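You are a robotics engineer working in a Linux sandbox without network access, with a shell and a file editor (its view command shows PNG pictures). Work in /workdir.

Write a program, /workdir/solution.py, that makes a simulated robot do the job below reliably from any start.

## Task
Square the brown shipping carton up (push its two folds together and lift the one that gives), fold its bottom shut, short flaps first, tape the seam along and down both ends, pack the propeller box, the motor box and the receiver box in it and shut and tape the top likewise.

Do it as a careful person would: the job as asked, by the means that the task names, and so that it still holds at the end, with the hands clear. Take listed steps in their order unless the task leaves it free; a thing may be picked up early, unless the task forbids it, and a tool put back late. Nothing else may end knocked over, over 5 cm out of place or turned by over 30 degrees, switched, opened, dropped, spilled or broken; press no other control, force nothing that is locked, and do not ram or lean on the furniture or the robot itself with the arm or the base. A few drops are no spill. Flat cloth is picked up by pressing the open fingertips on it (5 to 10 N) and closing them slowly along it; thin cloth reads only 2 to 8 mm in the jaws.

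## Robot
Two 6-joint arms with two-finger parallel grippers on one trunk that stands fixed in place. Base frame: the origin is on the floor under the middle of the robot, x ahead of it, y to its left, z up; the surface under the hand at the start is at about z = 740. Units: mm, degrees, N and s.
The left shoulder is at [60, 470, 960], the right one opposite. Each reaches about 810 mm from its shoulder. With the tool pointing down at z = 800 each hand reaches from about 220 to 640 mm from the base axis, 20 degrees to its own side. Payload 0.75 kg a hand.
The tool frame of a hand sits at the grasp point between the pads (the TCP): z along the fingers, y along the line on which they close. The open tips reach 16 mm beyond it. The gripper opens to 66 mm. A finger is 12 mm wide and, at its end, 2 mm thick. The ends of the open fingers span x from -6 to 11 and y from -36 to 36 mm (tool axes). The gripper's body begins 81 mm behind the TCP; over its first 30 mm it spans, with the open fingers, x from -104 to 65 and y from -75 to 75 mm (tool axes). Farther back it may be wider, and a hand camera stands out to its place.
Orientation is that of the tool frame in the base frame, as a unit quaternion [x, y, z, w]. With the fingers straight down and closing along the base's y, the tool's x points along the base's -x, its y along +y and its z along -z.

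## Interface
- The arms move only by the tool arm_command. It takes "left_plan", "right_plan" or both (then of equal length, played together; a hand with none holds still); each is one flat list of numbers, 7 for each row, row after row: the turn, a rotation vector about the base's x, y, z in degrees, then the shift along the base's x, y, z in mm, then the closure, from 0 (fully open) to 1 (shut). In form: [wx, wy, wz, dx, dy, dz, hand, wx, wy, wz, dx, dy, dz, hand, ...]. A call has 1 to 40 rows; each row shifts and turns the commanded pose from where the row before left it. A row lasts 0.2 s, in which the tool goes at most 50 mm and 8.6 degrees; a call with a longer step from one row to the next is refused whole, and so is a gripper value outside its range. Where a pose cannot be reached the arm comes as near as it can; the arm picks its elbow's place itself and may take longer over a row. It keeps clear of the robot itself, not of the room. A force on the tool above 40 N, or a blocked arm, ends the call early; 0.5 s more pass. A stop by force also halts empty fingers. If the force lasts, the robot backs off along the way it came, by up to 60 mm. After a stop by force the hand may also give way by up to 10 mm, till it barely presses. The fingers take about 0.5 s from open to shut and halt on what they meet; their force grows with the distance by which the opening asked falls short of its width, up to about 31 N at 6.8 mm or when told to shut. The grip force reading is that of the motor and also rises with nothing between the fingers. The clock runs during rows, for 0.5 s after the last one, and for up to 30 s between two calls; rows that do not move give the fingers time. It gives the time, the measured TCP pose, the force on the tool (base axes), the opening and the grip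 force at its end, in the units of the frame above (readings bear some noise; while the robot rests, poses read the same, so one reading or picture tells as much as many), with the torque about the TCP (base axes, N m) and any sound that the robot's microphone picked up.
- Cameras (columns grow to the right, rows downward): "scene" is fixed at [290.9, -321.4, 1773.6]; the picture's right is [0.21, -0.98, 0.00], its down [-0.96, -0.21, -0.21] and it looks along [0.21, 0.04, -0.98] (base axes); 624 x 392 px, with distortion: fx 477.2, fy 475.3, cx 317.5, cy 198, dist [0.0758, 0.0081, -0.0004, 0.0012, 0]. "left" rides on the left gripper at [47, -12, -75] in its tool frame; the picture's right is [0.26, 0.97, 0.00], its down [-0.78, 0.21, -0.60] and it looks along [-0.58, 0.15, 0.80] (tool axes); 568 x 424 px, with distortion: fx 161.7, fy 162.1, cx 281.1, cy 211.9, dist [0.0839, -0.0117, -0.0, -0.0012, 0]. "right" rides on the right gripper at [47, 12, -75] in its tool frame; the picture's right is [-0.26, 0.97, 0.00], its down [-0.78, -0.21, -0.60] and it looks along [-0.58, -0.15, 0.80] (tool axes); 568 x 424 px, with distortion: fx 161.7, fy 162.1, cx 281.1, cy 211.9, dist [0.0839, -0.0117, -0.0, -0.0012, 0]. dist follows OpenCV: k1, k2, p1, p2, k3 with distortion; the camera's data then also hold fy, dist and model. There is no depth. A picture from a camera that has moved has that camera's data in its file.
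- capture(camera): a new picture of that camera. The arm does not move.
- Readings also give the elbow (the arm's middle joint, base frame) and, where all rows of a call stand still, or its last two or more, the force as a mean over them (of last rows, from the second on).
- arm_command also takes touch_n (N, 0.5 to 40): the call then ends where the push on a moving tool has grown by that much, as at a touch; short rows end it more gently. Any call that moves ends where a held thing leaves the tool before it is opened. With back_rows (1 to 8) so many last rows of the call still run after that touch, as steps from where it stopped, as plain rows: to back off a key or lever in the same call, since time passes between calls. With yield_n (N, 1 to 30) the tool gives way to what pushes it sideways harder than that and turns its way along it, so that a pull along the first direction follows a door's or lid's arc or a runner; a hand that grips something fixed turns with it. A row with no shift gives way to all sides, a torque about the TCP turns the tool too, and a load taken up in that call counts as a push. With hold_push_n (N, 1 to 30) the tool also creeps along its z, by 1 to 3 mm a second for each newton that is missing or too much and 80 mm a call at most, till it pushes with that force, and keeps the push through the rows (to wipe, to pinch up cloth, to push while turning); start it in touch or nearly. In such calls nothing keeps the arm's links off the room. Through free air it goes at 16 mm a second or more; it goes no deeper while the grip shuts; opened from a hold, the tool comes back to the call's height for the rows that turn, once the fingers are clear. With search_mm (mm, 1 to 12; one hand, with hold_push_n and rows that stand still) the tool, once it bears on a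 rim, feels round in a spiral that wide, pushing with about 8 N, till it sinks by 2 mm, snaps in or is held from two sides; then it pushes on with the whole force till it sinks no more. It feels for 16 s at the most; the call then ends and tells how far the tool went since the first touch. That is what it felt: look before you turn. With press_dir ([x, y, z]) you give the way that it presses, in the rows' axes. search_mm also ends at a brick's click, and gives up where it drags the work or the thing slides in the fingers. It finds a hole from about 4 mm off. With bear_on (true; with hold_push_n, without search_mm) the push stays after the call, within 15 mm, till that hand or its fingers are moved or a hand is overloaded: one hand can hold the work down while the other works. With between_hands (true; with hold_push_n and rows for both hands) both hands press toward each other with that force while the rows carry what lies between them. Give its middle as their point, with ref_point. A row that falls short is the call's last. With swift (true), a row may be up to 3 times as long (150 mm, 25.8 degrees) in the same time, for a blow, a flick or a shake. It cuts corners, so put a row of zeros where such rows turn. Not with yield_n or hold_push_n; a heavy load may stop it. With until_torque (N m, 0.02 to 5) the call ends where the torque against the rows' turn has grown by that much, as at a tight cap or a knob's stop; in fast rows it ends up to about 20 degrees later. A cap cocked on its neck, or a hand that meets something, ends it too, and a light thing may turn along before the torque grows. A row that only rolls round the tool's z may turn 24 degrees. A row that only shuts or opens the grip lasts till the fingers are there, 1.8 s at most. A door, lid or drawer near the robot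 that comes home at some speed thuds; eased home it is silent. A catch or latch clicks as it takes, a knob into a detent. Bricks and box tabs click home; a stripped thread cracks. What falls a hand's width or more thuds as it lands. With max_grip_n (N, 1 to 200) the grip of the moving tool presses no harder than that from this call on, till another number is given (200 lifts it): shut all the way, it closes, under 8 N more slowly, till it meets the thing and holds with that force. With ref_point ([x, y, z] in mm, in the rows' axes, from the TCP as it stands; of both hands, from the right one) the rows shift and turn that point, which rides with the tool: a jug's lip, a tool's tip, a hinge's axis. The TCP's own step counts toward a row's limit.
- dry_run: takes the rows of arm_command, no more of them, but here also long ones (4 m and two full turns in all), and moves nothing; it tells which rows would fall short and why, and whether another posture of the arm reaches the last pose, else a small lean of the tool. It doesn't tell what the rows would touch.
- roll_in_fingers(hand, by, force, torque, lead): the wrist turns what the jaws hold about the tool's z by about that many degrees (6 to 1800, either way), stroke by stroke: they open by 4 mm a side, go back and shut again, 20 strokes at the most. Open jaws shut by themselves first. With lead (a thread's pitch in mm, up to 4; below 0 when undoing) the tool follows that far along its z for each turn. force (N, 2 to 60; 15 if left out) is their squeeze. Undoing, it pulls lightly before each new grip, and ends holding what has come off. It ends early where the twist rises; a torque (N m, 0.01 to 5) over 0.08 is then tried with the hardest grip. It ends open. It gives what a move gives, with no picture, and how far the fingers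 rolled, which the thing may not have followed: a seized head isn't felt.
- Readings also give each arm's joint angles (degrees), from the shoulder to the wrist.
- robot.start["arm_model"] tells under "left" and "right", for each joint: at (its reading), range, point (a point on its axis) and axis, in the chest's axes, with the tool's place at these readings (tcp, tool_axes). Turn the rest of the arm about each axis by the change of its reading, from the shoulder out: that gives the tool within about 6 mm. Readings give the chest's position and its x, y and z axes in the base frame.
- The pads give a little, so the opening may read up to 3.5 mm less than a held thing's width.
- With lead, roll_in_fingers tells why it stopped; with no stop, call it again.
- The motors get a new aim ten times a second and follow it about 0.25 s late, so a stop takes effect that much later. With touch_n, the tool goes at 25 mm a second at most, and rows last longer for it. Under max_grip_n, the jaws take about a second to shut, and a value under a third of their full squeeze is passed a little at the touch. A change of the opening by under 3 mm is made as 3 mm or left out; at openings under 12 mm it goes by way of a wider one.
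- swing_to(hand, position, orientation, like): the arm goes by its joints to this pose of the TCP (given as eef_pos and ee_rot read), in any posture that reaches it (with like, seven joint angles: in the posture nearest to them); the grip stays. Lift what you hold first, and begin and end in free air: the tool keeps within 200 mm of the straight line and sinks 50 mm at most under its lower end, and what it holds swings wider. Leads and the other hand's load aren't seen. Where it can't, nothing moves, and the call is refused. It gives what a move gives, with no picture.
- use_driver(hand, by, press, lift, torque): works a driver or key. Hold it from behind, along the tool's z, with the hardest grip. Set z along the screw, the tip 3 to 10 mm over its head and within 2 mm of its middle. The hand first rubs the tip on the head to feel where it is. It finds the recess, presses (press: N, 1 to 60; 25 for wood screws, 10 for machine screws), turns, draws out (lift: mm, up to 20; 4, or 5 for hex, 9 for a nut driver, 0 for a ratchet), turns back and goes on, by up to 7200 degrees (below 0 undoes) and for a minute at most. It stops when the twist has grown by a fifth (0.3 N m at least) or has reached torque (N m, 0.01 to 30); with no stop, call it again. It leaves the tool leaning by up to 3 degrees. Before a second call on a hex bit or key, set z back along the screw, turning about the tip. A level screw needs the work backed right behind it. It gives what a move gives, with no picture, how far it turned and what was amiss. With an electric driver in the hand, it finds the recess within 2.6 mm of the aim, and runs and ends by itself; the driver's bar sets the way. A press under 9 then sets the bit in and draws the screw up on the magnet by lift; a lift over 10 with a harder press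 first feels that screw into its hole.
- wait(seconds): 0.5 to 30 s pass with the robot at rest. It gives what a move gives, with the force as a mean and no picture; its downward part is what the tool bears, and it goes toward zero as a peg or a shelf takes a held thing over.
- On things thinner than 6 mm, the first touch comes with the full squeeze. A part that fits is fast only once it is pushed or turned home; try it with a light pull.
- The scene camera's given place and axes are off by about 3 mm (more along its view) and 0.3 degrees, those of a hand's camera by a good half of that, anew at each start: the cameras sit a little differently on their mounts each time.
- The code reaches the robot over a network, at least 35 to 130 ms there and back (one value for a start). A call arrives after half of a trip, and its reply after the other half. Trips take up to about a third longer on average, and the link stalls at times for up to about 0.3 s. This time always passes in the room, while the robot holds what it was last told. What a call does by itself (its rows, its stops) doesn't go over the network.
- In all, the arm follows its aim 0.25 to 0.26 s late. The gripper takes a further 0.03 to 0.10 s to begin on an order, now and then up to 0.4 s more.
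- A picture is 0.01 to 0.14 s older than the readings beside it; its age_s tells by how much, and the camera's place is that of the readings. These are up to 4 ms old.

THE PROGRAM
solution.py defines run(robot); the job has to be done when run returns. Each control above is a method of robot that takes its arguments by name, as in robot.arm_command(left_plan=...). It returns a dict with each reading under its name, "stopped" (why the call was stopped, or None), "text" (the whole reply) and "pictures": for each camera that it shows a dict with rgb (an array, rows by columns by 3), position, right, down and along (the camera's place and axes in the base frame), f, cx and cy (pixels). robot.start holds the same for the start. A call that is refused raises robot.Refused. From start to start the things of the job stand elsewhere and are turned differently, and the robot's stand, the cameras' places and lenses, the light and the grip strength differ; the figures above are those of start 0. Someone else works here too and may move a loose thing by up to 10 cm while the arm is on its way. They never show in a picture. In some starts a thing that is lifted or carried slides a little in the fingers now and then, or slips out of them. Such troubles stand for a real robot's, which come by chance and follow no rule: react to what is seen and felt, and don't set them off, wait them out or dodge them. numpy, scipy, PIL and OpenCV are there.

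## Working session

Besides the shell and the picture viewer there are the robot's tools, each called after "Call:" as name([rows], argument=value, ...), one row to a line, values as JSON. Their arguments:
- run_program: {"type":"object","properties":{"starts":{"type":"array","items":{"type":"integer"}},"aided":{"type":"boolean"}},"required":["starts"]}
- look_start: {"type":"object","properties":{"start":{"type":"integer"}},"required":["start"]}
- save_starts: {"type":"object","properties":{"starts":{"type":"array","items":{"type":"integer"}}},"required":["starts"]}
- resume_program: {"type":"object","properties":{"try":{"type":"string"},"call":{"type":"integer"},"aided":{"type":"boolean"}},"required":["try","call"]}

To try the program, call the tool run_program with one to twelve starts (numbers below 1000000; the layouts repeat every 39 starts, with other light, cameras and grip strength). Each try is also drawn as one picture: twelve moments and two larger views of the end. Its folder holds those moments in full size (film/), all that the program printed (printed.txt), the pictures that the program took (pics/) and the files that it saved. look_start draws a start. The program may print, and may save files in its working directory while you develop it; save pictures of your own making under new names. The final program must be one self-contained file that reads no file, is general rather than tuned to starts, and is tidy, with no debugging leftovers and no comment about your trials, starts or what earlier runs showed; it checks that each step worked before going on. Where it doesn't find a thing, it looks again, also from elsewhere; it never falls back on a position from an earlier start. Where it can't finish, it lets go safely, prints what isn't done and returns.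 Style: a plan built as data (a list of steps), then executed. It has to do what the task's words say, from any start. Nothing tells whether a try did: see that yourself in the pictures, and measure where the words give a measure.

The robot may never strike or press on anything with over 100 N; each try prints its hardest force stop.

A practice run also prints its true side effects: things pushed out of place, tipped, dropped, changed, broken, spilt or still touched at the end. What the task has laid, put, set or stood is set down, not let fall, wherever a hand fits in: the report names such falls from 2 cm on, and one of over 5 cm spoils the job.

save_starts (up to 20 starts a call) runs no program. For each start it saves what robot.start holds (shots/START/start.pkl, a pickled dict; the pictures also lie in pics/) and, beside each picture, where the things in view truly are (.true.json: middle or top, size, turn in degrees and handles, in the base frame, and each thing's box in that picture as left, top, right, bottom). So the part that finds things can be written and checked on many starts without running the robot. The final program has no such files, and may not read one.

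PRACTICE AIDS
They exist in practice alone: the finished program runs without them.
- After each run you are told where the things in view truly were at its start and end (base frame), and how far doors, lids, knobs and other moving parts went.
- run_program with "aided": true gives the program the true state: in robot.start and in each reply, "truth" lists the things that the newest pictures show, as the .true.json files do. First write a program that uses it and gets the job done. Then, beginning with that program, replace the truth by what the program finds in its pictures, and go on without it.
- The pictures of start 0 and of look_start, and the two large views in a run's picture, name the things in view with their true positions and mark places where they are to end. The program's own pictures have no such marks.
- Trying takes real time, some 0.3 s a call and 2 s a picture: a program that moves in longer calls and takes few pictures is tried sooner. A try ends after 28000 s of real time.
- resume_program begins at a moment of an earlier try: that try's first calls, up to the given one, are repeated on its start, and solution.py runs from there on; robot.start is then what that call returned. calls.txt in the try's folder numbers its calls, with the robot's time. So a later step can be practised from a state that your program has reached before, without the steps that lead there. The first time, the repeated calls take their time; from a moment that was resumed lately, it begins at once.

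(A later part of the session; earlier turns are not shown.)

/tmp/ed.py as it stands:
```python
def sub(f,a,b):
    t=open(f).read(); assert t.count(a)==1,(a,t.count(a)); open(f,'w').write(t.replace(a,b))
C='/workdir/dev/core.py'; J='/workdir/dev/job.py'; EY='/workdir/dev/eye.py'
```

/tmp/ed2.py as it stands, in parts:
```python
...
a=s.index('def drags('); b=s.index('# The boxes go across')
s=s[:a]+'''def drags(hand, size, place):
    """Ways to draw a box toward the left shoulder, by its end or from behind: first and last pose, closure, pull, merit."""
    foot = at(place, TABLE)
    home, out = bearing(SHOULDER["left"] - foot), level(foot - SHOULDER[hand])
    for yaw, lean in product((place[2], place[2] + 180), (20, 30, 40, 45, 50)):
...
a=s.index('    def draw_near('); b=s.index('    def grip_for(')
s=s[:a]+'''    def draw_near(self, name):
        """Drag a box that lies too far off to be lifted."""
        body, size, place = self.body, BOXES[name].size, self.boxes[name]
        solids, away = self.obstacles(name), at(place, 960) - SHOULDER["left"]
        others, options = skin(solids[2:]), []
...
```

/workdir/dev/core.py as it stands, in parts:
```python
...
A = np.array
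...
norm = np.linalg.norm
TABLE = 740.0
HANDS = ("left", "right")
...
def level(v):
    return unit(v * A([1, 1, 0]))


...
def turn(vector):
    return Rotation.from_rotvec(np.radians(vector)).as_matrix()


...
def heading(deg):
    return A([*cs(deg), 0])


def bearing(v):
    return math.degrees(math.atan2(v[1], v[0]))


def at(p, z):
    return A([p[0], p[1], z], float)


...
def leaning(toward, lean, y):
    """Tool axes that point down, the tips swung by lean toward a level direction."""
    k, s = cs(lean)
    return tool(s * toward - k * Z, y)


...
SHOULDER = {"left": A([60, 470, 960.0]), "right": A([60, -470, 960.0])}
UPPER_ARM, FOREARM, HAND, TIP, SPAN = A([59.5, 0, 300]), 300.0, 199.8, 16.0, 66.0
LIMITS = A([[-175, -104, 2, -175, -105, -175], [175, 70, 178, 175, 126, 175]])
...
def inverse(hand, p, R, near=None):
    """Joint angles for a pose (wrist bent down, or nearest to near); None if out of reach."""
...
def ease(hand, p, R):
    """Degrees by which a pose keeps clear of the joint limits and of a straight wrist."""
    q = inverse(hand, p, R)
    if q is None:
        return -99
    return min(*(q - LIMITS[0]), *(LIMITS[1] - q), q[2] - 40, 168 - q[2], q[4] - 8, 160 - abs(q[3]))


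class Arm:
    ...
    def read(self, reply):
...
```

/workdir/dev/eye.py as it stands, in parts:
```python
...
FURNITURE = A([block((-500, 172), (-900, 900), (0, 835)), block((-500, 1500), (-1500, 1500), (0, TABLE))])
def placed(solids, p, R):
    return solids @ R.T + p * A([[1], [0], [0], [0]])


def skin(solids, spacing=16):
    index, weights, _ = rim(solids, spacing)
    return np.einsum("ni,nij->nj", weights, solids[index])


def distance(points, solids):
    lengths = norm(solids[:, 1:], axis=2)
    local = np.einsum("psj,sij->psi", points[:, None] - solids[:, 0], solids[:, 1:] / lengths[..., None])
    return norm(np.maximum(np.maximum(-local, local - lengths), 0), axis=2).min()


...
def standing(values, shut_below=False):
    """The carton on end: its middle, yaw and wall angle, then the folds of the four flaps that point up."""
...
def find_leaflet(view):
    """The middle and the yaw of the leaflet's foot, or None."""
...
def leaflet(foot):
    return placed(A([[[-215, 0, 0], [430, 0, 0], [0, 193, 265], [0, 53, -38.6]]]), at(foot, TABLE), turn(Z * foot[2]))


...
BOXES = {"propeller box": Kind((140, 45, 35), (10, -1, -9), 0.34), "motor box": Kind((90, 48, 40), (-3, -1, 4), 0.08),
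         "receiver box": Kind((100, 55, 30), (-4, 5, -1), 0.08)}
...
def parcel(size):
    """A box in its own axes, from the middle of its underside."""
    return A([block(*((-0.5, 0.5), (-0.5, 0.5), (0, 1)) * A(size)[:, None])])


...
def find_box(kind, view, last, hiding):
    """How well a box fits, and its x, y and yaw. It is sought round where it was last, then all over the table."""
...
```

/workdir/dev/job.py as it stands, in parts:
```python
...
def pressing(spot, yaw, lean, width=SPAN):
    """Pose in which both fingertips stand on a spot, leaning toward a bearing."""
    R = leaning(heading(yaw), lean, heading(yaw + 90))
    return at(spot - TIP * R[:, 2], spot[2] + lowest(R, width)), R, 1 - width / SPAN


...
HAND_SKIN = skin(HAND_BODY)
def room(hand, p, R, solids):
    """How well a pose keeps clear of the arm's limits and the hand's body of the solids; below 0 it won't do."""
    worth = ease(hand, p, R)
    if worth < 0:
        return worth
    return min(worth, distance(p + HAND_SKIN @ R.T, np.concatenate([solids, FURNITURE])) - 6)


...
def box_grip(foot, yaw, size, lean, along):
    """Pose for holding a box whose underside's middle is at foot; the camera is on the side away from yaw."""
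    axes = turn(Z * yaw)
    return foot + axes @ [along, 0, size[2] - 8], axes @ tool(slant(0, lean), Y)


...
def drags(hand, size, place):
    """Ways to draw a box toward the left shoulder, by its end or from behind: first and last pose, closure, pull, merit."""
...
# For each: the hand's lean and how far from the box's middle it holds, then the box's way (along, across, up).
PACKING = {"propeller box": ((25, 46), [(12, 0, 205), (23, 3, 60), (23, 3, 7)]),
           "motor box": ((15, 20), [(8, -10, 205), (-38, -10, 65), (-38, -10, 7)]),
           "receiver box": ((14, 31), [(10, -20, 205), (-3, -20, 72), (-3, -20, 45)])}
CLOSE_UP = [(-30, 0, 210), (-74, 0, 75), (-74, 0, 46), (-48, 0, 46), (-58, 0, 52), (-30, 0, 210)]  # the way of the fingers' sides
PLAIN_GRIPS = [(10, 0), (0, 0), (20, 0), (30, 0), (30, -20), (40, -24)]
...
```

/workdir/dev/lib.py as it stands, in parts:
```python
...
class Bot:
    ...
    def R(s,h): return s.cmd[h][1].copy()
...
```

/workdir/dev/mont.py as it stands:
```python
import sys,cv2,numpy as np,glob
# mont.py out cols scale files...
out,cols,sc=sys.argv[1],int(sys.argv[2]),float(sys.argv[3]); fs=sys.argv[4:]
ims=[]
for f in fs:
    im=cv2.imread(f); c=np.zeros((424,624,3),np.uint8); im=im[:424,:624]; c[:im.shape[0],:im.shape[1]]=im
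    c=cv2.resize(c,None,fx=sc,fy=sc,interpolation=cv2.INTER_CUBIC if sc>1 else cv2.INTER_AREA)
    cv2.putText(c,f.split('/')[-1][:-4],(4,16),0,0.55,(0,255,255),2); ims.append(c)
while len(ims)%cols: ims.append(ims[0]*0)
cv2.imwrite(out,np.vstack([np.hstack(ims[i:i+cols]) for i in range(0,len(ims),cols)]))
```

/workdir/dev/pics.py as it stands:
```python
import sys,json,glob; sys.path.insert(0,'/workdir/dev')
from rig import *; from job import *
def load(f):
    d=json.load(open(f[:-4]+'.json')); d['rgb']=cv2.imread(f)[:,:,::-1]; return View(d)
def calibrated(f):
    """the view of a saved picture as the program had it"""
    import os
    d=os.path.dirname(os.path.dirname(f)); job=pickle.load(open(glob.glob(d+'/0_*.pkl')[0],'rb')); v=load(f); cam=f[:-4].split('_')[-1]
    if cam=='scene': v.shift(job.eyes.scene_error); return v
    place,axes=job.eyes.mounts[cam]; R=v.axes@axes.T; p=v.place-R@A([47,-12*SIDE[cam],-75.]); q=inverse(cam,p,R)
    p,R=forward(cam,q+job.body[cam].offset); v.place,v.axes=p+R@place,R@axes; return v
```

View /tmp/m.png

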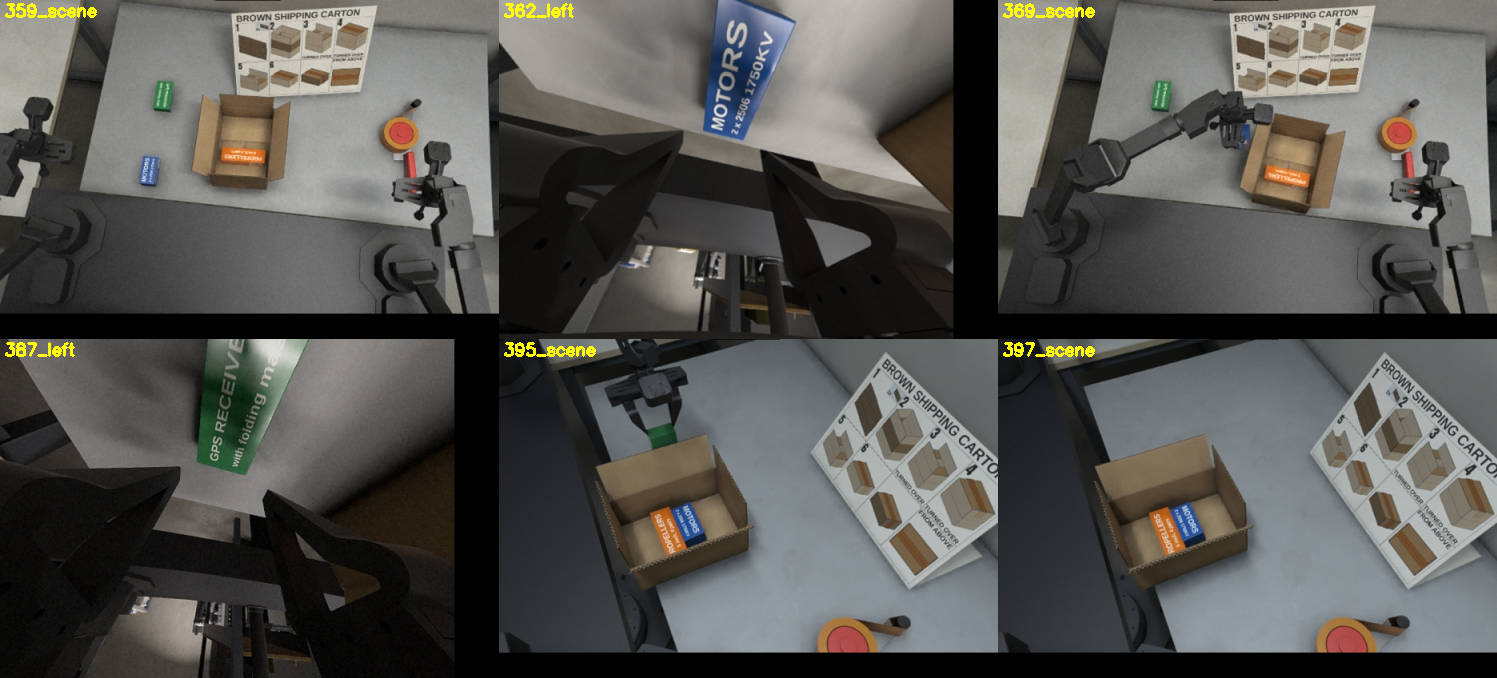

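```bash
cd /workdir; cat > /tmp/g1.py <<'EOF'
import sys; sys.path.insert(0,'/workdir/dev')
from rig import *; from job import *
np.set_printoptions(precision=1,suppress=True)
for ahead in (0,24):
  c=A([380+ahead,0,-180,92.,-28,0,-30,1]); S=standing(c,True)
  def inside(step):
    yaw=c[2]+c[3]; return at(c,TABLE)+turn(Z*(yaw-90))@A(step,float),yaw
  for name,(grip,way) in PACKING.items():
    size=BOXES[name].size
    def ev(grip,way):
        P=[box_grip(*inside(s),size,*grip) for s in way]
        mid=[(a[0]*(1-t)+b[0]*t,a[1]) for a,b in zip(P,P[1:]) for t in (0,.33,.66)]+[P[-1]]
        return round(min(distance(p+HAND_SKIN@R.T,S) for p,R in mid),1), round(min(ease('left',p,R) for p,R in mid),1), [round(ease('left',*box_grip(*inside((way[0][0],way[0][1],h)),size,*grip)),1) for h in (205,240,270)]
    print(ahead,name,'now',ev(grip,way))
    res=[]
    lim=(170-size[0])/2-7
    for along in (0,10,20):
        rs=[]
        for lean in range(0,36,3):
            for y in np.linspace(-min(lim,30),min(lim,30),7):
                w=[(way[0][0],y,205),(way[1][0],y,way[1][2]),(way[2][0],y,way[2][2])]
                e=ev((lean,along),w); rs.append((min(e[0],e[1]*2),lean,round(y),e))
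        print('    along',along,sorted(rs,reverse=True)[:2])
EOF
python3 /tmp/g1.py | sed 's/np.float64//g'; P=runs/129_start270/pics; python3 dev/mont.py /tmp/m.png 3 0.8 $P/027_scene.png $P/073_scene.png $P/078_left.png $P/103_left.png $P/108_scene.png $P/119_scene.png; awk '{printf "%s:%s%s ", $1,$2,($4=="capture"?"C":"")}' runs/129_start270/calls.txt; sed -n '/^def ease/,/^def /p' dev/core.py
```

```text
0 propeller box now ((19.0), (14.1), [(14.1), (6.8), (-1.9)])
    along 0 [((11.7), 12, 8, ((11.7), (9.3), [(9.3), (0.4), (-12.0)])), ((10.4), 9, 5, ((12.7), (5.2), [(5.2), (-5.1), -99]))]
    along 10 [((15.3), 15, 8, ((15.3), (9.8), [(9.8), (1.2), (-10.5)])), ((14.2), 12, 3, ((15.8), (7.1), [(7.1), (-2.4), (-17.4)]))]
    along 20 [((19.0), 18, 8, ((19.0), (10.5), [(10.5), (2.1), (-8.9)])), ((17.9), 18, 5, ((17.9), (11.6), [(11.6), (3.5), (-6.9)]))]
0 motor box now ((2.4), (11.2), [(11.2), (2.6), (-8.6)])
    along 0 [((2.4), 30, 30, ((2.4), (18.2), [(24.9), (19.0), (12.6)])), ((2.4), 27, 30, ((2.4), (17.3), [(21.1), (14.7), (7.5)]))]
    along 10 [((2.4), 33, 30, ((2.4), (17.4), [(25.3), (19.7), (13.5)])), ((2.4), 30, 30, ((2.4), (16.6), [(21.6), (15.4), (8.5)]))]
    along 20 [((2.4), 33, 30, ((2.4), (15.9), [(22.0), (16.1), (9.5)])), ((2.4), 33, 20, ((2.4), (17.4), [(25.3), (19.7), (13.5)]))]
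0 receiver box now ((19.3), (11.7), [(11.7), (3.6), (-6.6)])
    along 0 [((25.8), 21, 28, ((25.8), (15.6), [(15.6), (8.5), (0.2)])), ((21.9), 24, 28, ((21.9), (19.8), [(19.8), (13.5), (6.3)]))]
    along 10 [((31.6), 24, 28, ((31.6), (16.1), [(16.1), (9.3), (1.3)])), ((26.8), 27, 28, ((26.8), (20.3), [(20.3), (14.2), (7.3)]))]
    along 20 [((33.4), 27, 28, ((35.6), (16.7), [(16.7), (10.0), (2.4)])), ((31.8), 24, 19, ((32.2), (15.9), [(15.9), (9.0), (0.9)]))]
24 propeller box now ((19.0), (6.6), [(6.6), (-2.4), (-16.1)])
    along 0 [((6.9), 12, 3, ((6.9), (3.5), [(3.5), (-7.3), -99])), ((6.2), 15, 8, ((6.2), (6.5), [(6.5), (-3.1), (-18.7)]))]
    along 10 [((11.1), 18, 8, ((11.1), (7.2), [(7.2), (-2.1), (-16.1)])), ((8.4), 18, 5, ((8.4), (8.4), [(8.4), (-0.5), (-13.2)]))]
    along 20 [((15.2), 21, 8, ((15.2), (7.8), [(7.8), (-1.0), (-13.9)])), ((12.6), 21, 5, ((12.6), (9.0), [(9.0), (0.5), (-11.3)]))]
24 motor box now ((2.4), (2.9), [(2.9), (-8.5), -99])
    along 0 [((2.4), 30, 30, ((2.4), (14.8), [(18.6), (12.1), (4.7)])), ((2.4), 27, 30, ((2.4), (13.7), [(14.4), (7.1), (-1.7)]))]
    along 10 [((2.4), 33, 30, ((2.4), (14.0), [(19.1), (12.8), (5.7)])), ((2.4), 30, 30, ((2.4), (13.1), [(15.0), (8.0), (-0.4)]))]
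    along 20 [((2.4), 33, 30, ((2.4), (12.3), [(15.5), (8.8), (0.8)])), ((2.4), 33, 20, ((2.4), (14.0), [(19.1), (12.8), (5.7)]))]
24 receiver box now ((19.3), (3.6), [(3.6), (-6.9), -99])
    along 0 [((21.9), 24, 28, ((21.9), (13.1), [(13.1), (5.7), (-3.2)])), ((17.9), 27, 28, ((17.9), (17.4), [(17.4), (10.9), (3.4)]))]
    along 10 [((26.8), 27, 28, ((26.8), (13.6), [(13.6), (6.6), (-2.0)])), ((22.6), 24, 19, ((22.6), (12.8), [(12.8), (5.4), (-3.6)]))]
    along 20 [((28.4), 30, 28, ((30.8), (14.2), [(14.2), (7.4), (-0.8)])), ((26.8), 27, 19, ((27.3), (13.4), [(13.4), (6.3), (-2.4)]))]
1:3.5 2:3.6C 3:4.0C 4:9.1 5:9.2C 6:9.3C 7:12.0 8:12.0C 9:12.2C 10:15.0 11:15.1C 12:15.2C 13:19.6 14:19.7C 15:19.8C 16:23.5 17:23.6C 18:23.7C 19:29.4 20:29.5C 21:29.7C 22:32.1 23:32.2C 24:32.5C 25:37.6 26:39.2 27:39.3C 28:40.8 29:41.5 30:42.8 31:44.4 32:45.8 33:48.1 34:49.2 35:50.0 36:50.8 37:51.6 38:52.4 39:53.2 40:54.0 41:54.8 42:55.7 43:57.1 44:58.7 45:64.1 46:65.5 47:67.0 48:67.1C 49:68.6 50:69.8 51:70.6 52:72.0 53:73.0 54:74.6 55:77.2 56:78.6 57:80.2 58:85.8 59:88.2 60:88.3C 61:94.5 62:96.1 63:97.5 64:97.6C 65:99.0 66:100.0 67:101.2 68:102.6 69:104.3 70:105.7 71:111.3 72:112.5 73:113.3 74:114.1 75:114.8 76:115.6 77:116.4 78:117.2 79:118.0 80:118.8 81:120.2 82:121.8 83:125.2 84:125.3C 85:127.5 86:129.9 87:133.9 88:134.0C 89:134.4C 90:135.2C 91:136.2C 92:136.6C 93:136.9C 94:137.9C 95:138.2C 96:138.6C 97:139.5C 98:139.9C 99:140.9C def ease(hand, p, R):
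    """Degrees by which a pose keeps clear of the joint limits and of a straight wrist."""
    q = inverse(hand, p, R)
    if q is None:
        return -99
    return min(*(q - LIMITS[0]), *(LIMITS[1] - q), q[2] - 40, 168 - q[2], q[4] - 8, 160 - abs(q[3]))


class Arm:
    """One arm: its readings, and the rows that lead it to a pose despite sag and joint friction."""
    astray, point, weight, bent = False, NO_PUSH, (NO_PUSH, NO_PUSH), np.zeros(6)  #D

    def __init__(self, hand, reply):
        self.hand, self.offset = hand, np.zeros(6)
        self.read(reply)
        self.sag, self.side, self.bent = SAG.copy(), np.zeros(6), np.zeros(6)
        self.grip, self.push, self.point, self.weight = 0.0, NO_PUSH, NO_PUSH, (NO_PUSH, NO_PUSH)
        self.astray = False  # whether a row has fallen short, so that the commanded pose is in doubt
        self.command = forward(hand, self.q - SAG)
        self.aim, self.goal = self.q, (self.p, self.R)

    def read(self, reply):
        hand = self.hand
        self.width = reply[hand + "_width"]
        self.force = A(reply[hand + "_wrist_force"])
        joints = A(reply[hand + "_joint angles"])[[0, 1, 3, 4, 5, 6]]
        if hand == "left":
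            joints = joints * [-1, 1, 1, -1, 1, -1]
        q = inverse(hand, A(reply[hand + "_eef_pos"]), Rotation.from_quat(reply[hand + "_ee_rot"]).as_matrix(), joints)
        self.q = (joints if q is None else q) + self.offset
        self.p, self.R = forward(hand, self.q)

    def correct(self, by):
        """Take into account that the joints truly stand by this much beyond their readings."""
        self.offset, self.q, self.aim = self.offset + by, self.q + by, self.aim + by
        self.goal = self.p, self.R = forward(self.hand, self.q)

    def solve(self, p, R, near):
        q = inverse(self.hand, p, R, near)
        if q is None or (q < LIMITS[0]).any() or (q > LIMITS[1]).any():
            raise Trouble(f"the {self.hand} hand cannot reach {p.round()}")
        return q

    def line(self, q0, p, R, steps):
        """Joint angles along the straight way from q0 to a pose."""
        p0, R0 = forward(self.hand, q0)
        way = [q0]
        for t in np.arange(1, steps + 1) / steps:
            way.append(self.solve(p0 + t * (p - p0), turn(t * rotvec(R @ R0.T)) @ R0, way[-1]))
            if abs(way[-1] - way[-2]).max() > 60:
                raise Trouble(f"the {self.hand} wrist would whip round near {p.round()}")
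        return way[1:]

    def row(self, q, grip, push):
        bent = give(self.hand, q, [(self.point, push), self.weight])
        loaded = q + bent
        self.side = np.clip(self.side + (loaded - self.aim - self.bent) / 0.08, -1, 1)
        self.aim, self.bent, self.grip, self.push = q, bent, grip, push
        (p0, R0), (p, R) = self.command, forward(self.hand, loaded - self.offset - self.sag + FRICTION * self.side)
        step = np.r_[rotvec(R @ R0.T), p - p0]
        step /= max(1, norm(step[:3]) / 8.5, norm(step[3:]) / 49)
        self.command = p0 + step[3:], turn(step[:3]) @ R0
        return [*step, grip]

    def learn(self):
        """After a move through free air: take what is left of the error for sag."""
        if self.astray:
            self.command = forward(self.hand, self.q + self.bent - self.offset - self.sag + FRICTION * self.side)
            self.aim, self.astray = self.q, False
        gain = 0.5 if norm(self.p - self.goal[0]) < 6 else 0.85
        self.sag = np.clip(self.sag + gain * wrap(self.q - self.aim) * (abs(self.side) > 0.9), SAG - 1.5, SAG + 1.5)
        if abs(self.q[4]) < 15:
            self.sag[[3, 5]] = 0
        self.aim = self.q

    def halt(self):
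        self.command, self.goal = forward(self.hand, self.q - self.offset), (self.p, self.R)
        self.aim, self.side, self.bent, self.push = self.q, np.zeros(6), np.zeros(6), NO_PUSH


class Body:
    """Both arms. A waypoint is (position, axes, closure, force to exert); None keeps what the one before had."""

    def __init__(self, robot):
        self.robot = robot
        self.arms = {hand: Arm(hand, robot.start) for hand in HANDS}
        self.heard = []

    def __getitem__(self, hand):
        return self.arms[hand]

    def rows(self, plans, speed, by_joints):
        count = max(map(len, plans.values()))
        state = {hand: (self[hand].aim, *self[hand].goal, self[hand].grip, self[hand].push) for hand in plans}
        ways = {hand: [] for hand in plans}
        for i in range(count):
            targets, steps = {}, 1
            for hand, plan in plans.items():
                q0, *old = state[hand]
                new = (*plan[min(i, len(plan) - 1)], None, None, None)
                p, R, grip, push = targets[hand] = [o if n is None else n for o, n in zip(old, new)]
                poses = [forward(hand, q0), (p, R)]
                steps = max(steps, math.ceil(norm(push - old[3]) / 5))
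                if by_joints:
                    poses = [forward(hand, q) for q in np.linspace(q0, self[hand].solve(p, R, None), 9)]
                for (p0, R0), (p1, R1) in zip(poses, poses[1:]):
                    need = max(norm(p1 - p0) / speed, norm(rotvec(R1 @ R0.T)) / min(6.5, 1.5 + speed / 4))
                    steps = max(steps, math.ceil(need * (len(poses) - 1) - 1e-3))
            for hand, (p, R, grip, push) in targets.items():
                arm, (q0, *_, push0) = self[hand], state[hand]
                way = np.linspace(q0, arm.solve(p, R, None), steps + 1)[1:] if by_joints else arm.line(q0, p, R, steps)
                ways[hand] += [(q, grip, f) for q, f in zip(way, np.linspace(push0, push, steps + 1)[1:])]
                state[hand] = way[-1], p, R, grip, push
        for hand in plans:
            self[hand].goal = state[hand][1:3]
        return {hand: [self[hand].row(*step) for step in way] for hand, way in ways.items()}

    def move(self, speed=36, hold=0, by_joints=False, free=False, **plans):
        """Play waypoints at speed mm a row."""
        rows = self.rows({h: p if isinstance(p, list) else [p] for h, p in plans.items()}, speed, by_joints)
        for hand in rows:
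            rows[hand] += [[0] * 6 + [self[hand].grip]] * hold
        reply, lost = self.play(rows)
        for hand, arm in self.arms.items():
            arm.read(reply)
            if reply["stopped"] or (lost and hand in rows):
                arm.halt()
                arm.astray = not reply["stopped"]
            elif free and hand in rows:
                arm.learn()
        self.log(reply, plans)  #D
        if reply["stopped"] or lost:
            raise Trouble(reply["stopped"] or "the way is out of reach")

    def play(self, rows):
        """Send rows, going on after one that falls a little short. Returns the last reply and whether the way is lost."""
        done, missed, self.heard = 0, 0, []
        while True:
            reply = self.robot.arm_command(
                **{hand + "_plan": [float(v) for row in part[done:done + 40] for v in row] for hand, part in rows.items()})
            self.heard += str(reply.get("heard") or "").replace(",", " ").split()
            short = re.findall(r"(left|right) hand out of reach\D*(\d+).*?short by ([\d.]+) mm and ([\d.]+)", reply["text"])
            for hand, _, mm, degrees in short:
                print('    SHORT', hand, _, mm, degrees, [v for k, v in reply.items() if 'reach' in k])  #D
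                self[hand].astray, missed = True, missed + float(mm) + 3 * float(degrees) + 1
            done += int(short[0][1]) if short else 40
            if reply["stopped"] or missed > 45 or done >= max(map(len, rows.values())):
                return reply, missed > 45

    def log(self, reply, plans): pass  #D
#D
    def go(self, within=2.5, **how):
        """Move through free air and make up for what is left of the error."""
        self.move(free=True, **how)
        for _ in range(2):
            off = {h: (None,) for h in HANDS if h in how and self.lag(h) > within}
            if off:
                self.move(speed=3, free=True, **off)

    def lag(self, *hands):
        """How far the worst of these hands is from where it was sent."""
        return max(norm(self[hand].p - self[hand].goal[0]) for hand in hands)

    def shift(self, hand, by, grip=None, push=None):
        """The waypoint that lies by a step from the hand's last one."""
        return self[hand].goal[0] + by, None, grip, push
```

View /tmp/m.png

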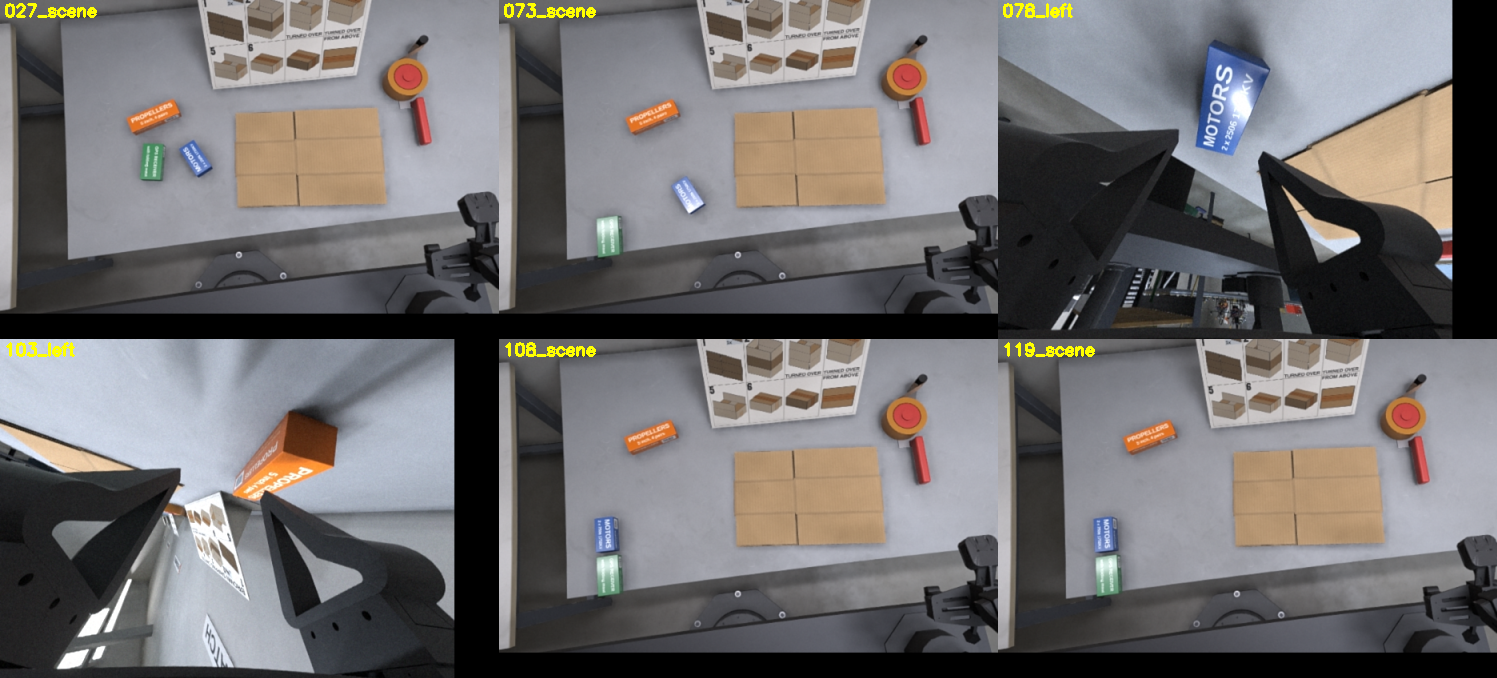

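```bash
cd /workdir; cat > /tmp/g2.py <<'EOF'
import sys; sys.path.insert(0,'/workdir/dev')
from rig import *; from job import *; import job
def drags2(hand, size, place, leans):
    foot = at(place, TABLE)
    home, out = bearing(SHOULDER["left"] - foot), level(foot - SHOULDER[hand])
    for yaw, lean in product((place[2], place[2] + 180), leans):
        p, R = box_grip(foot, yaw, size, lean, 22 - size[0] / 2)
        for swing, length in product((0, 25, 50), (60, 110)):
            pull = length * heading(home + swing)
            yield 'end',lean,(p, R), (p + pull, R), pull
        R, end = (leaning(out, angle, np.cross(Z, out)) for angle in (lean, lean - 18))
        normal = heading(yaw + 90)
        beyond, pull = size[1] / 2 + 15 + 8 * (R[:, 2] @ normal) / -R[2, 2], -85 * normal
        for along in (-34, -17, 0, 17, 34):
            tips = foot + along * heading(yaw) + beyond * normal + (size[2] - 8) * Z
            yield 'hook',lean,(tips - R @ [3.5, 0, TIP], R), (tips + pull - 6 * Z - end @ [3.5, 0, TIP], end), pull
        for along in (-0.3,0,0.3):
            p,R,_=pressing(foot+along*size[0]*heading(yaw)+size[2]*Z,bearing(out),lean,20)
            pull=70*heading(home)
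            yield 'top',lean,(p,R),(p+pull,R),pull
size=BOXES['propeller box'].size
def best(place,kinds,leans,size=size):
    away=at(place,960)-SHOULDER['left']; b=(-99,)
    for hand in HANDS:
        for k,lean,f,l,pull in drags2(hand,size,place,leans):
            if k in kinds and norm(away)-norm(away+pull)>30:
                e=ease(hand,*f)
                if e>b[0]: b=max(b,(round(min(room(hand,*f,FURNITURE),room(hand,*l,FURNITURE)),1),hand[0],k,lean))
    return b
pl=A([711,157,-74.])
for kinds in (['end'],['hook'],['top']): print(kinds,best(pl,kinds,(20,30,40,45,50)),best(pl,kinds,(55,60,65,70)))
for nm in ('propeller box','motor box'):
  for x in (660,690,720,750):
    for y in (0,150):
        print(nm[:4],x,y,[(a,[int(best(A([x,y,float(a)]),k,L,BOXES[nm].size)[0]) for k,L in ((['end','hook'],(20,30,40,45,50)),(['end','hook'],(55,60,65)),(['top'],(30,40,50,55,60,65)))]) for a in (0,45,90,135)])
EOF
time python3 /tmp/g2.py | sed 's/np.float64//g'; sed -n '/    def drag(self/,/    def opening_grips/p' dev/job.py
```

```text
['end'] (-99,) (-99,)
['hook'] ((4.3), 'l', 'hook', 50) ((2.4), 'l', 'hook', 55)
['top'] ((3.8), 'l', 'top', 40) ((-2.7), 'l', 'top', 55)
prop 660 0 [(0, [-19, -2, 6]), (45, [3, 0, 3]), (90, [-99, -10, 4]), (135, [3, 0, 3])]
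prop 660 150 [(0, [15, 5, 12]), (45, [8, 0, 13]), (90, [10, 0, 15]), (135, [15, 5, 12])]
prop 690 0 [(0, [-99, -20, 3]), (45, [-3, 0, 3]), (90, [-99, -99, 0]), (135, [-3, 0, -4])]
prop 690 150 [(0, [11, 5, 13]), (45, [2, 2, 5]), (90, [4, 1, 5]), (135, [11, 5, 14])]
prop 720 0 [(0, [-99, -99, -4]), (45, [-99, -8, -2]), (90, [-99, -99, -9]), (135, [-99, -8, -6])]
prop 720 150 [(0, [6, 5, 3]), (45, [-99, -4, 3]), (90, [-14, -2, 6]), (135, [8, 5, 3])]
prop 750 0 [(0, [-99, -99, -99]), (45, [-99, -99, -19]), (90, [-99, -99, -99]), (135, [-99, -99, -19])]
prop 750 150 [(0, [-1, 0, 1]), (45, [-99, -99, -1]), (90, [-99, -99, -1]), (135, [1, 2, 2])]
moto 660 0 [(0, [-21, -2, 5]), (45, [-3, 2, 6]), (90, [-99, -11, 3]), (135, [-3, 0, 1])]
moto 660 150 [(0, [12, 10, 15]), (45, [8, 0, 13]), (90, [10, 0, 14]), (135, [11, 10, 14])]
moto 690 0 [(0, [-99, -20, 0]), (45, [-99, -5, 1]), (90, [-99, -99, -2]), (135, [-99, -7, -4])]
moto 690 150 [(0, [8, 7, 8]), (45, [2, 2, 6]), (90, [4, 2, 5]), (135, [10, 10, 9])]
moto 720 0 [(0, [-99, -99, -10]), (45, [-99, -99, -5]), (90, [-99, -99, -21]), (135, [-99, -99, -16])]
moto 720 150 [(0, [6, 1, 6]), (45, [-99, -4, 0]), (90, [-16, -2, 2]), (135, [4, 4, 6])]
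moto 750 0 [(0, [-99, -99, -99]), (45, [-99, -99, -99]), (90, [-99, -99, -99]), (135, [-99, -99, -99])]
moto 750 150 [(0, [-14, 0, -6]), (45, [-99, -99, -2]), (90, [-99, -99, -3]), (135, [-14, -3, -6])]
    def drag(self, ways, solids):
        """Press the right hand's fingertips on a thing, and lead it along the roomiest of these ways."""
        body, (way, _) = self.body, roomiest(ways, solids)
        p, R, grip = way[0]
        self.travel(right=(p + 60 * Z, R, grip))
        body.go(right=(p + 10 * Z,), speed=18, within=4)
        body.move(right=[(p,), (p, None, None, -10 * Z)], speed=5)
        rise, push = (body["right"].p[2] - p[2]) * Z, 4 * unit(way[-1][0] - p) - 10 * Z
        body.move(right=[(p + rise, R, None, push) for p, R, _ in way], speed=14)
        body.move(right=[body.shift("right", 0, None, NO_PUSH), body.shift("right", 60 * Z)], speed=20)

    def place_blank(self):
        """Drag the flat carton to where both hands reach it."""
        self.carton = None
        goal = self.station("flat") - min(self.cramped(), 18) * X
        for _ in range(4):
            if apart(self.see_blank(), goal) < 14:
                return
            places = np.linspace(self.flat, goal, 5)
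            ways = [[pressing(at(place, TABLE + 12) + turn(Z * place[2]) @ [100, 25, 0], place[2] + swing, lean) for place in places]
                    for lean in (10, 0, 20, 30) for swing in (90, 110, 130, 70, 50)]
            self.drag(ways, self.obstacles())
            self.flat = goal
            self.withdraw("right")
        raise Trouble("the flat carton does not follow the fingers")

    def opening_grips(self, x, y, yaw, rise, lift, angle, back_bend, front_bend, pull):
real	0m2.660s
user	0m2.726s
sys	0m0.071s
```

```bash
cd /workdir; cat > /tmp/e9.py <<'EOF'
exec(open('/tmp/ed.py').read())
sub(J,'''PACKING = {"propeller box": ((25, 46), [(12, 0, 205), (23, 3, 60), (23, 3, 7)]),
           "motor box": ((15, 20), [(8, -10, 205), (-38, -10, 65), (-38, -10, 7)]),
           "receiver box": ((14, 31), [(10, -20, 205), (-3, -20, 72), (-3, -20, 45)])}
CLOSE_UP = [(-30, 0, 210), (-74, 0, 75), (-74, 0, 46), (-48, 0, 46), (-58, 0, 52), (-30, 0, 210)]''',
'''PACKING = {"propeller box": ((16, 5), [(12, 12, 205), (23, 6, 60), (23, 6, 7)]),
           "motor box": ((21, 0), [(8, 18, 215), (-38, 18, 65), (-38, 18, 7)]),
           "receiver box": ((21, 0), [(10, 20, 220), (-3, 20, 72), (-3, 20, 45)])}
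CLOSE_UP = [(-30, 0, 210), (-74, 12, 75), (-74, 12, 46), (-48, 12, 46), (-58, 12, 52), (-30, 0, 210)]''')
EOF
python3 /tmp/e9.py
cat > /tmp/g3.py <<'EOF'
import sys; sys.path.insert(0,'/workdir/dev')
from pics import *; from job import *
exec(open('/tmp/g1.py').read().split("    res=[]")[0].replace("from rig import *; from job import *",""))
for ahead in (0,24):
  c=A([380+ahead,0,-180,92.,-28,0,-30,1]); S=standing(c,True)
  for dy in (0,12,18):
    out=[]
    for s in CLOSE_UP:
        s=(s[0],dy if s[1] else 0,s[2]); yaw=c[2]+c[3]; spot=at(c,TABLE)+turn(Z*(yaw-90))@A(s,float); R=leaning(heading(yaw + 90), 30, -heading(yaw)); p=spot-R@[10,0,4]
        out.append((round(distance(p+HAND_SKIN@R.T,S)),round(ease('left',p,R))))
    print(ahead,dy,out)
v=load('/workdir/runs/129_start270/pics/108_scene.png'); L=find_leaflet(v); print(L,find_box(BOXES['propeller box'],v,None,FURNITURE)); S=np.concatenate([FURNITURE,leaflet(L)])
for pl in ([711,157,-74.],[716,157,-74.],[720,150,-74.]):
    pl=A(pl); away=at(pl,960)-SHOULDER['left']
    print(sorted([(round(min(room('left',*f,S),room('left',*l,S)),1),round(ease('left',*f),1),round(norm(away)-norm(away+pull)),inverse('left',*f) ) for f,l,g,pull,m in drags('left',(140,45,35),pl) if norm(away)-norm(away+pull)>30],key=lambda r:-r[0])[:2])
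print(LIMITS)
EOF
python3 /tmp/g3.py | sed 's/np.float64//g'
```

```text
0 propeller box now ((7.1), (11.9), [(11.9), (3.8), (-6.5)])
0 motor box now ((2.4), (15.3), [(17.1), (9.9), (1.5)])
0 receiver box now ((18.7), (16.0), [(18.6), (12.0), (4.4)])
24 propeller box now ((7.1), (3.9), [(3.9), (-6.6), -99])
24 motor box now ((2.4), (7.8), [(9.9), (1.4), (-10.1)])
24 receiver box now ((18.7), (8.7), [(11.7), (3.9), (-5.9)])
0 0 [(89, 14), (23, 16), (7, 15), (10, 17), (12, 17), (89, 14)]
0 12 [(89, 14), (17, 11), (3, 11), (2, 15), (5, 14), (89, 14)]
0 18 [(89, 14), (12, 8), (0, 8), (0, 14), (0, 13), (89, 14)]
24 0 [(89, 8), (23, 9), (7, 10), (10, 15), (12, 14), (89, 8)]
24 12 [(89, 8), (17, 3), (3, 3), (2, 12), (5, 9), (89, 8)]
24 18 [(89, 8), (12, -1), (0, 0), (0, 9), (0, 5), (89, 8)]
      cand [707.5 155.8 105.7] 0.93 0.86 1.0
[ 714. -224.  -91.] ((0.9347826086956522), array([707.5, 155.8, 105.7]))
[((4.3), (4.3), 61, array([-20.2,  65.7,  48. , -14.6,  16.9,  17.6])), ((1.0), (1.0), 61, array([-21.5,  69. ,  41.3,  -9.3,  20.1,  11.5]))]
[((2.9), (2.9), 61, array([-20. ,  67.1,  45.1, -13.4,  18.4,  16.2])), ((-2.3), (-2.3), 61, array([-21.4,  70.7,  37.7,  -8.5,  21.9,  10.6]))]
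[((0.8), (0.8), 61, array([-20.4,  69.2,  40.8, -11.9,  20.6,  14.6])), ((-8.1), (-8.1), 61, array([-21.8,  73.5,  31.9,  -7.5,  24.9,   9.4]))]
[[-175 -104    2 -175 -105 -175]
 [ 175   70  178  175  126  175]]
```

```bash
cd /workdir; cat > /tmp/e10.py <<'EOF'
exec(open('/tmp/ed.py').read())
sub(J,'''PACKING = {"propeller box": ((16, 5), [(12, 12, 205), (23, 6, 60), (23, 6, 7)]),
           "motor box": ((21, 0), [(8, 18, 215), (-38, 18, 65), (-38, 18, 7)]),
           "receiver box": ((21, 0), [(10, 20, 220), (-3, 20, 72), (-3, 20, 45)])}
CLOSE_UP = [(-30, 0, 210), (-74, 12, 75), (-74, 12, 46), (-48, 12, 46), (-58, 12, 52), (-30, 0, 210)]''',
'''PACKING = {"propeller box": ((15, 12), [(14, -6, 210), (23, 4, 60), (23, 4, 7)]),
           "motor box": ((17, 0), [(8, 4, 215), (-38, 12, 65), (-38, 12, 7)]),
           "receiver box": ((19, 0), [(10, 10, 220), (-3, 16, 72), (-3, 16, 45)])}
CLOSE_UP = [(-30, 0, 210), (-74, 2, 75), (-74, 2, 46), (-48, 2, 46), (-58, 2, 52), (-30, 0, 210)]''')
EOF
python3 /tmp/e10.py
cat > /tmp/g4.py <<'EOF'
import sys; sys.path.insert(0,'/workdir/dev')
from rig import *; from job import *
OLD={"propeller box": ((25, 46), [(12, 0, 205), (23, 3, 60), (23, 3, 7)]),
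           "motor box": ((15, 20), [(8, -10, 205), (-38, -10, 65), (-38, -10, 7)]),
           "receiver box": ((14, 31), [(10, -20, 205), (-3, -20, 72), (-3, -20, 45)])}
for ahead in (0,24):
  c=A([380+ahead,0,-180,92.,-28,0,-30,1]); S=standing(c,True)
  def inside(step):
    yaw=c[2]+c[3]; return at(c,TABLE)+turn(Z*(yaw-90))@A(step,float),yaw
  for name in PACKING:
   for tag,(grip,way) in (('old',OLD[name]),('new',PACKING[name])):
    size=BOXES[name].size
    P=[box_grip(*inside(s),size,*grip) for s in way]; W=[A(a)*(1-t)+A(b)*t for a,b in zip(way,way[1:]) for t in (0,.2,.4,.6,.8)]
    mid=[box_grip(*inside(s),size,*grip) for s in W]+[P[-1]]
    d=lambda T:round(min(distance(p+HAND_SKIN@R.T,T) for p,R in mid),1)
    bx=min(distance(skin(placed(parcel(size),inside(s)[0],turn(Z*inside(s)[1])),5),S[[0,1,3,4,6,7,9,10]]) for s in W)
    print(ahead,name[:4],tag,'short side',d(S[[3,4,9,10]]),'front',d(S[[0,1]]),'back',d(S[[6,7]]),'box',round(bx,1),'ease',[round(ease('left',*p)) for p in P])
size=(140,45,35)
for pl in ([720,157,-74.],[735,157,-74.],[690,0,90.],[690,0,0.],[720,0,45.],[750,150,45.],[700,50,90.]):
    pl=A(pl); foot=at(pl,TABLE); res=[]
    for hand in HANDS:
      out=level(foot-SHOULDER[hand]); home=bearing(SHOULDER['left']-foot)
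      for lean in range(30,61,4):
        for al in (-1,0,1):
            p,R,_=pressing(foot+al*(size[0]/2-18)*heading(pl[2])+size[2]*Z,bearing(out),lean,20); pull=60*heading(home)
            res.append((round(min(ease(hand,p,R),ease(hand,p+pull,R)),1),round(ease(hand,p+60*Z,R)),hand[0],lean,al,inverse(hand,p,R)))
    print(pl,max(res,key=lambda r:r[0]))
EOF
python3 /tmp/g4.py | sed 's/np.float64//g'
```

```text
0 prop old short side 19.0 front 31.2 back 20.3 box 12.2 ease [14, 25, 20]
0 prop new short side 19.0 front 13.4 back 23.8 box 11.2 ease [14, 26, 21]
0 moto old short side 2.4 front 8.4 back 33.3 box 26.1 ease [11, 16, 16]
0 moto new short side 2.4 front 6.6 back 36.6 box 30.2 ease [15, 18, 16]
0 rece old short side 37.4 front 19.3 back 42.9 box 12.2 ease [12, 24, 22]
0 rece new short side 37.4 front 17.1 back 51.2 box 19.9 ease [17, 26, 24]
24 prop old short side 19.0 front 31.2 back 20.3 box 12.2 ease [7, 22, 17]
24 prop new short side 19.0 front 13.4 back 23.8 box 11.2 ease [7, 24, 19]
24 moto old short side 2.4 front 8.4 back 33.3 box 26.1 ease [3, 7, 10]
24 moto new short side 2.4 front 6.6 back 36.6 box 30.2 ease [7, 9, 12]
24 rece old short side 37.4 front 19.3 back 42.9 box 12.2 ease [4, 17, 18]
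24 rece new short side 37.4 front 17.1 back 51.2 box 19.9 ease [10, 22, 21]
[720. 157. -74.] ((9.4), 13, 'l', 38, -1, array([-21.4,  58.6,  53.7,  -4.9,  29.8,   7.4]))
[735. 157. -74.] ((5.7), 4, 'l', 38, -1, array([-21. ,  62.6,  45.7,  -4.3,  33.8,   6.7]))
[690.   0.  90.] ((1.6), 4, 'r', 54, -1, array([ 32.6,  68.4,  42.1,  12.2,  15.9, -14.2]))
[690.   0.   0.] ((3.7), 5, 'r', 50, -1, array([39.8, 66.3, 44.1, -7. , 19.8,  8.5]))
[720.   0.  45.] ((0.2), 2, 'r', 54, -1, array([34.6, 69.3, 40.2,  2.4, 16.5, -2.8]))
[750. 150.  45.] ((-1.6), 5, 'l', 50, -1, array([-29.7,  66.2,  44.3,  10.9,  19.9, -13.4]))
[700.  50.  90.] ((2.1), 2, 'l', 46, 1, array([-29. ,  66.3,  42.1,  -7. ,  25.9,   9.3]))
```

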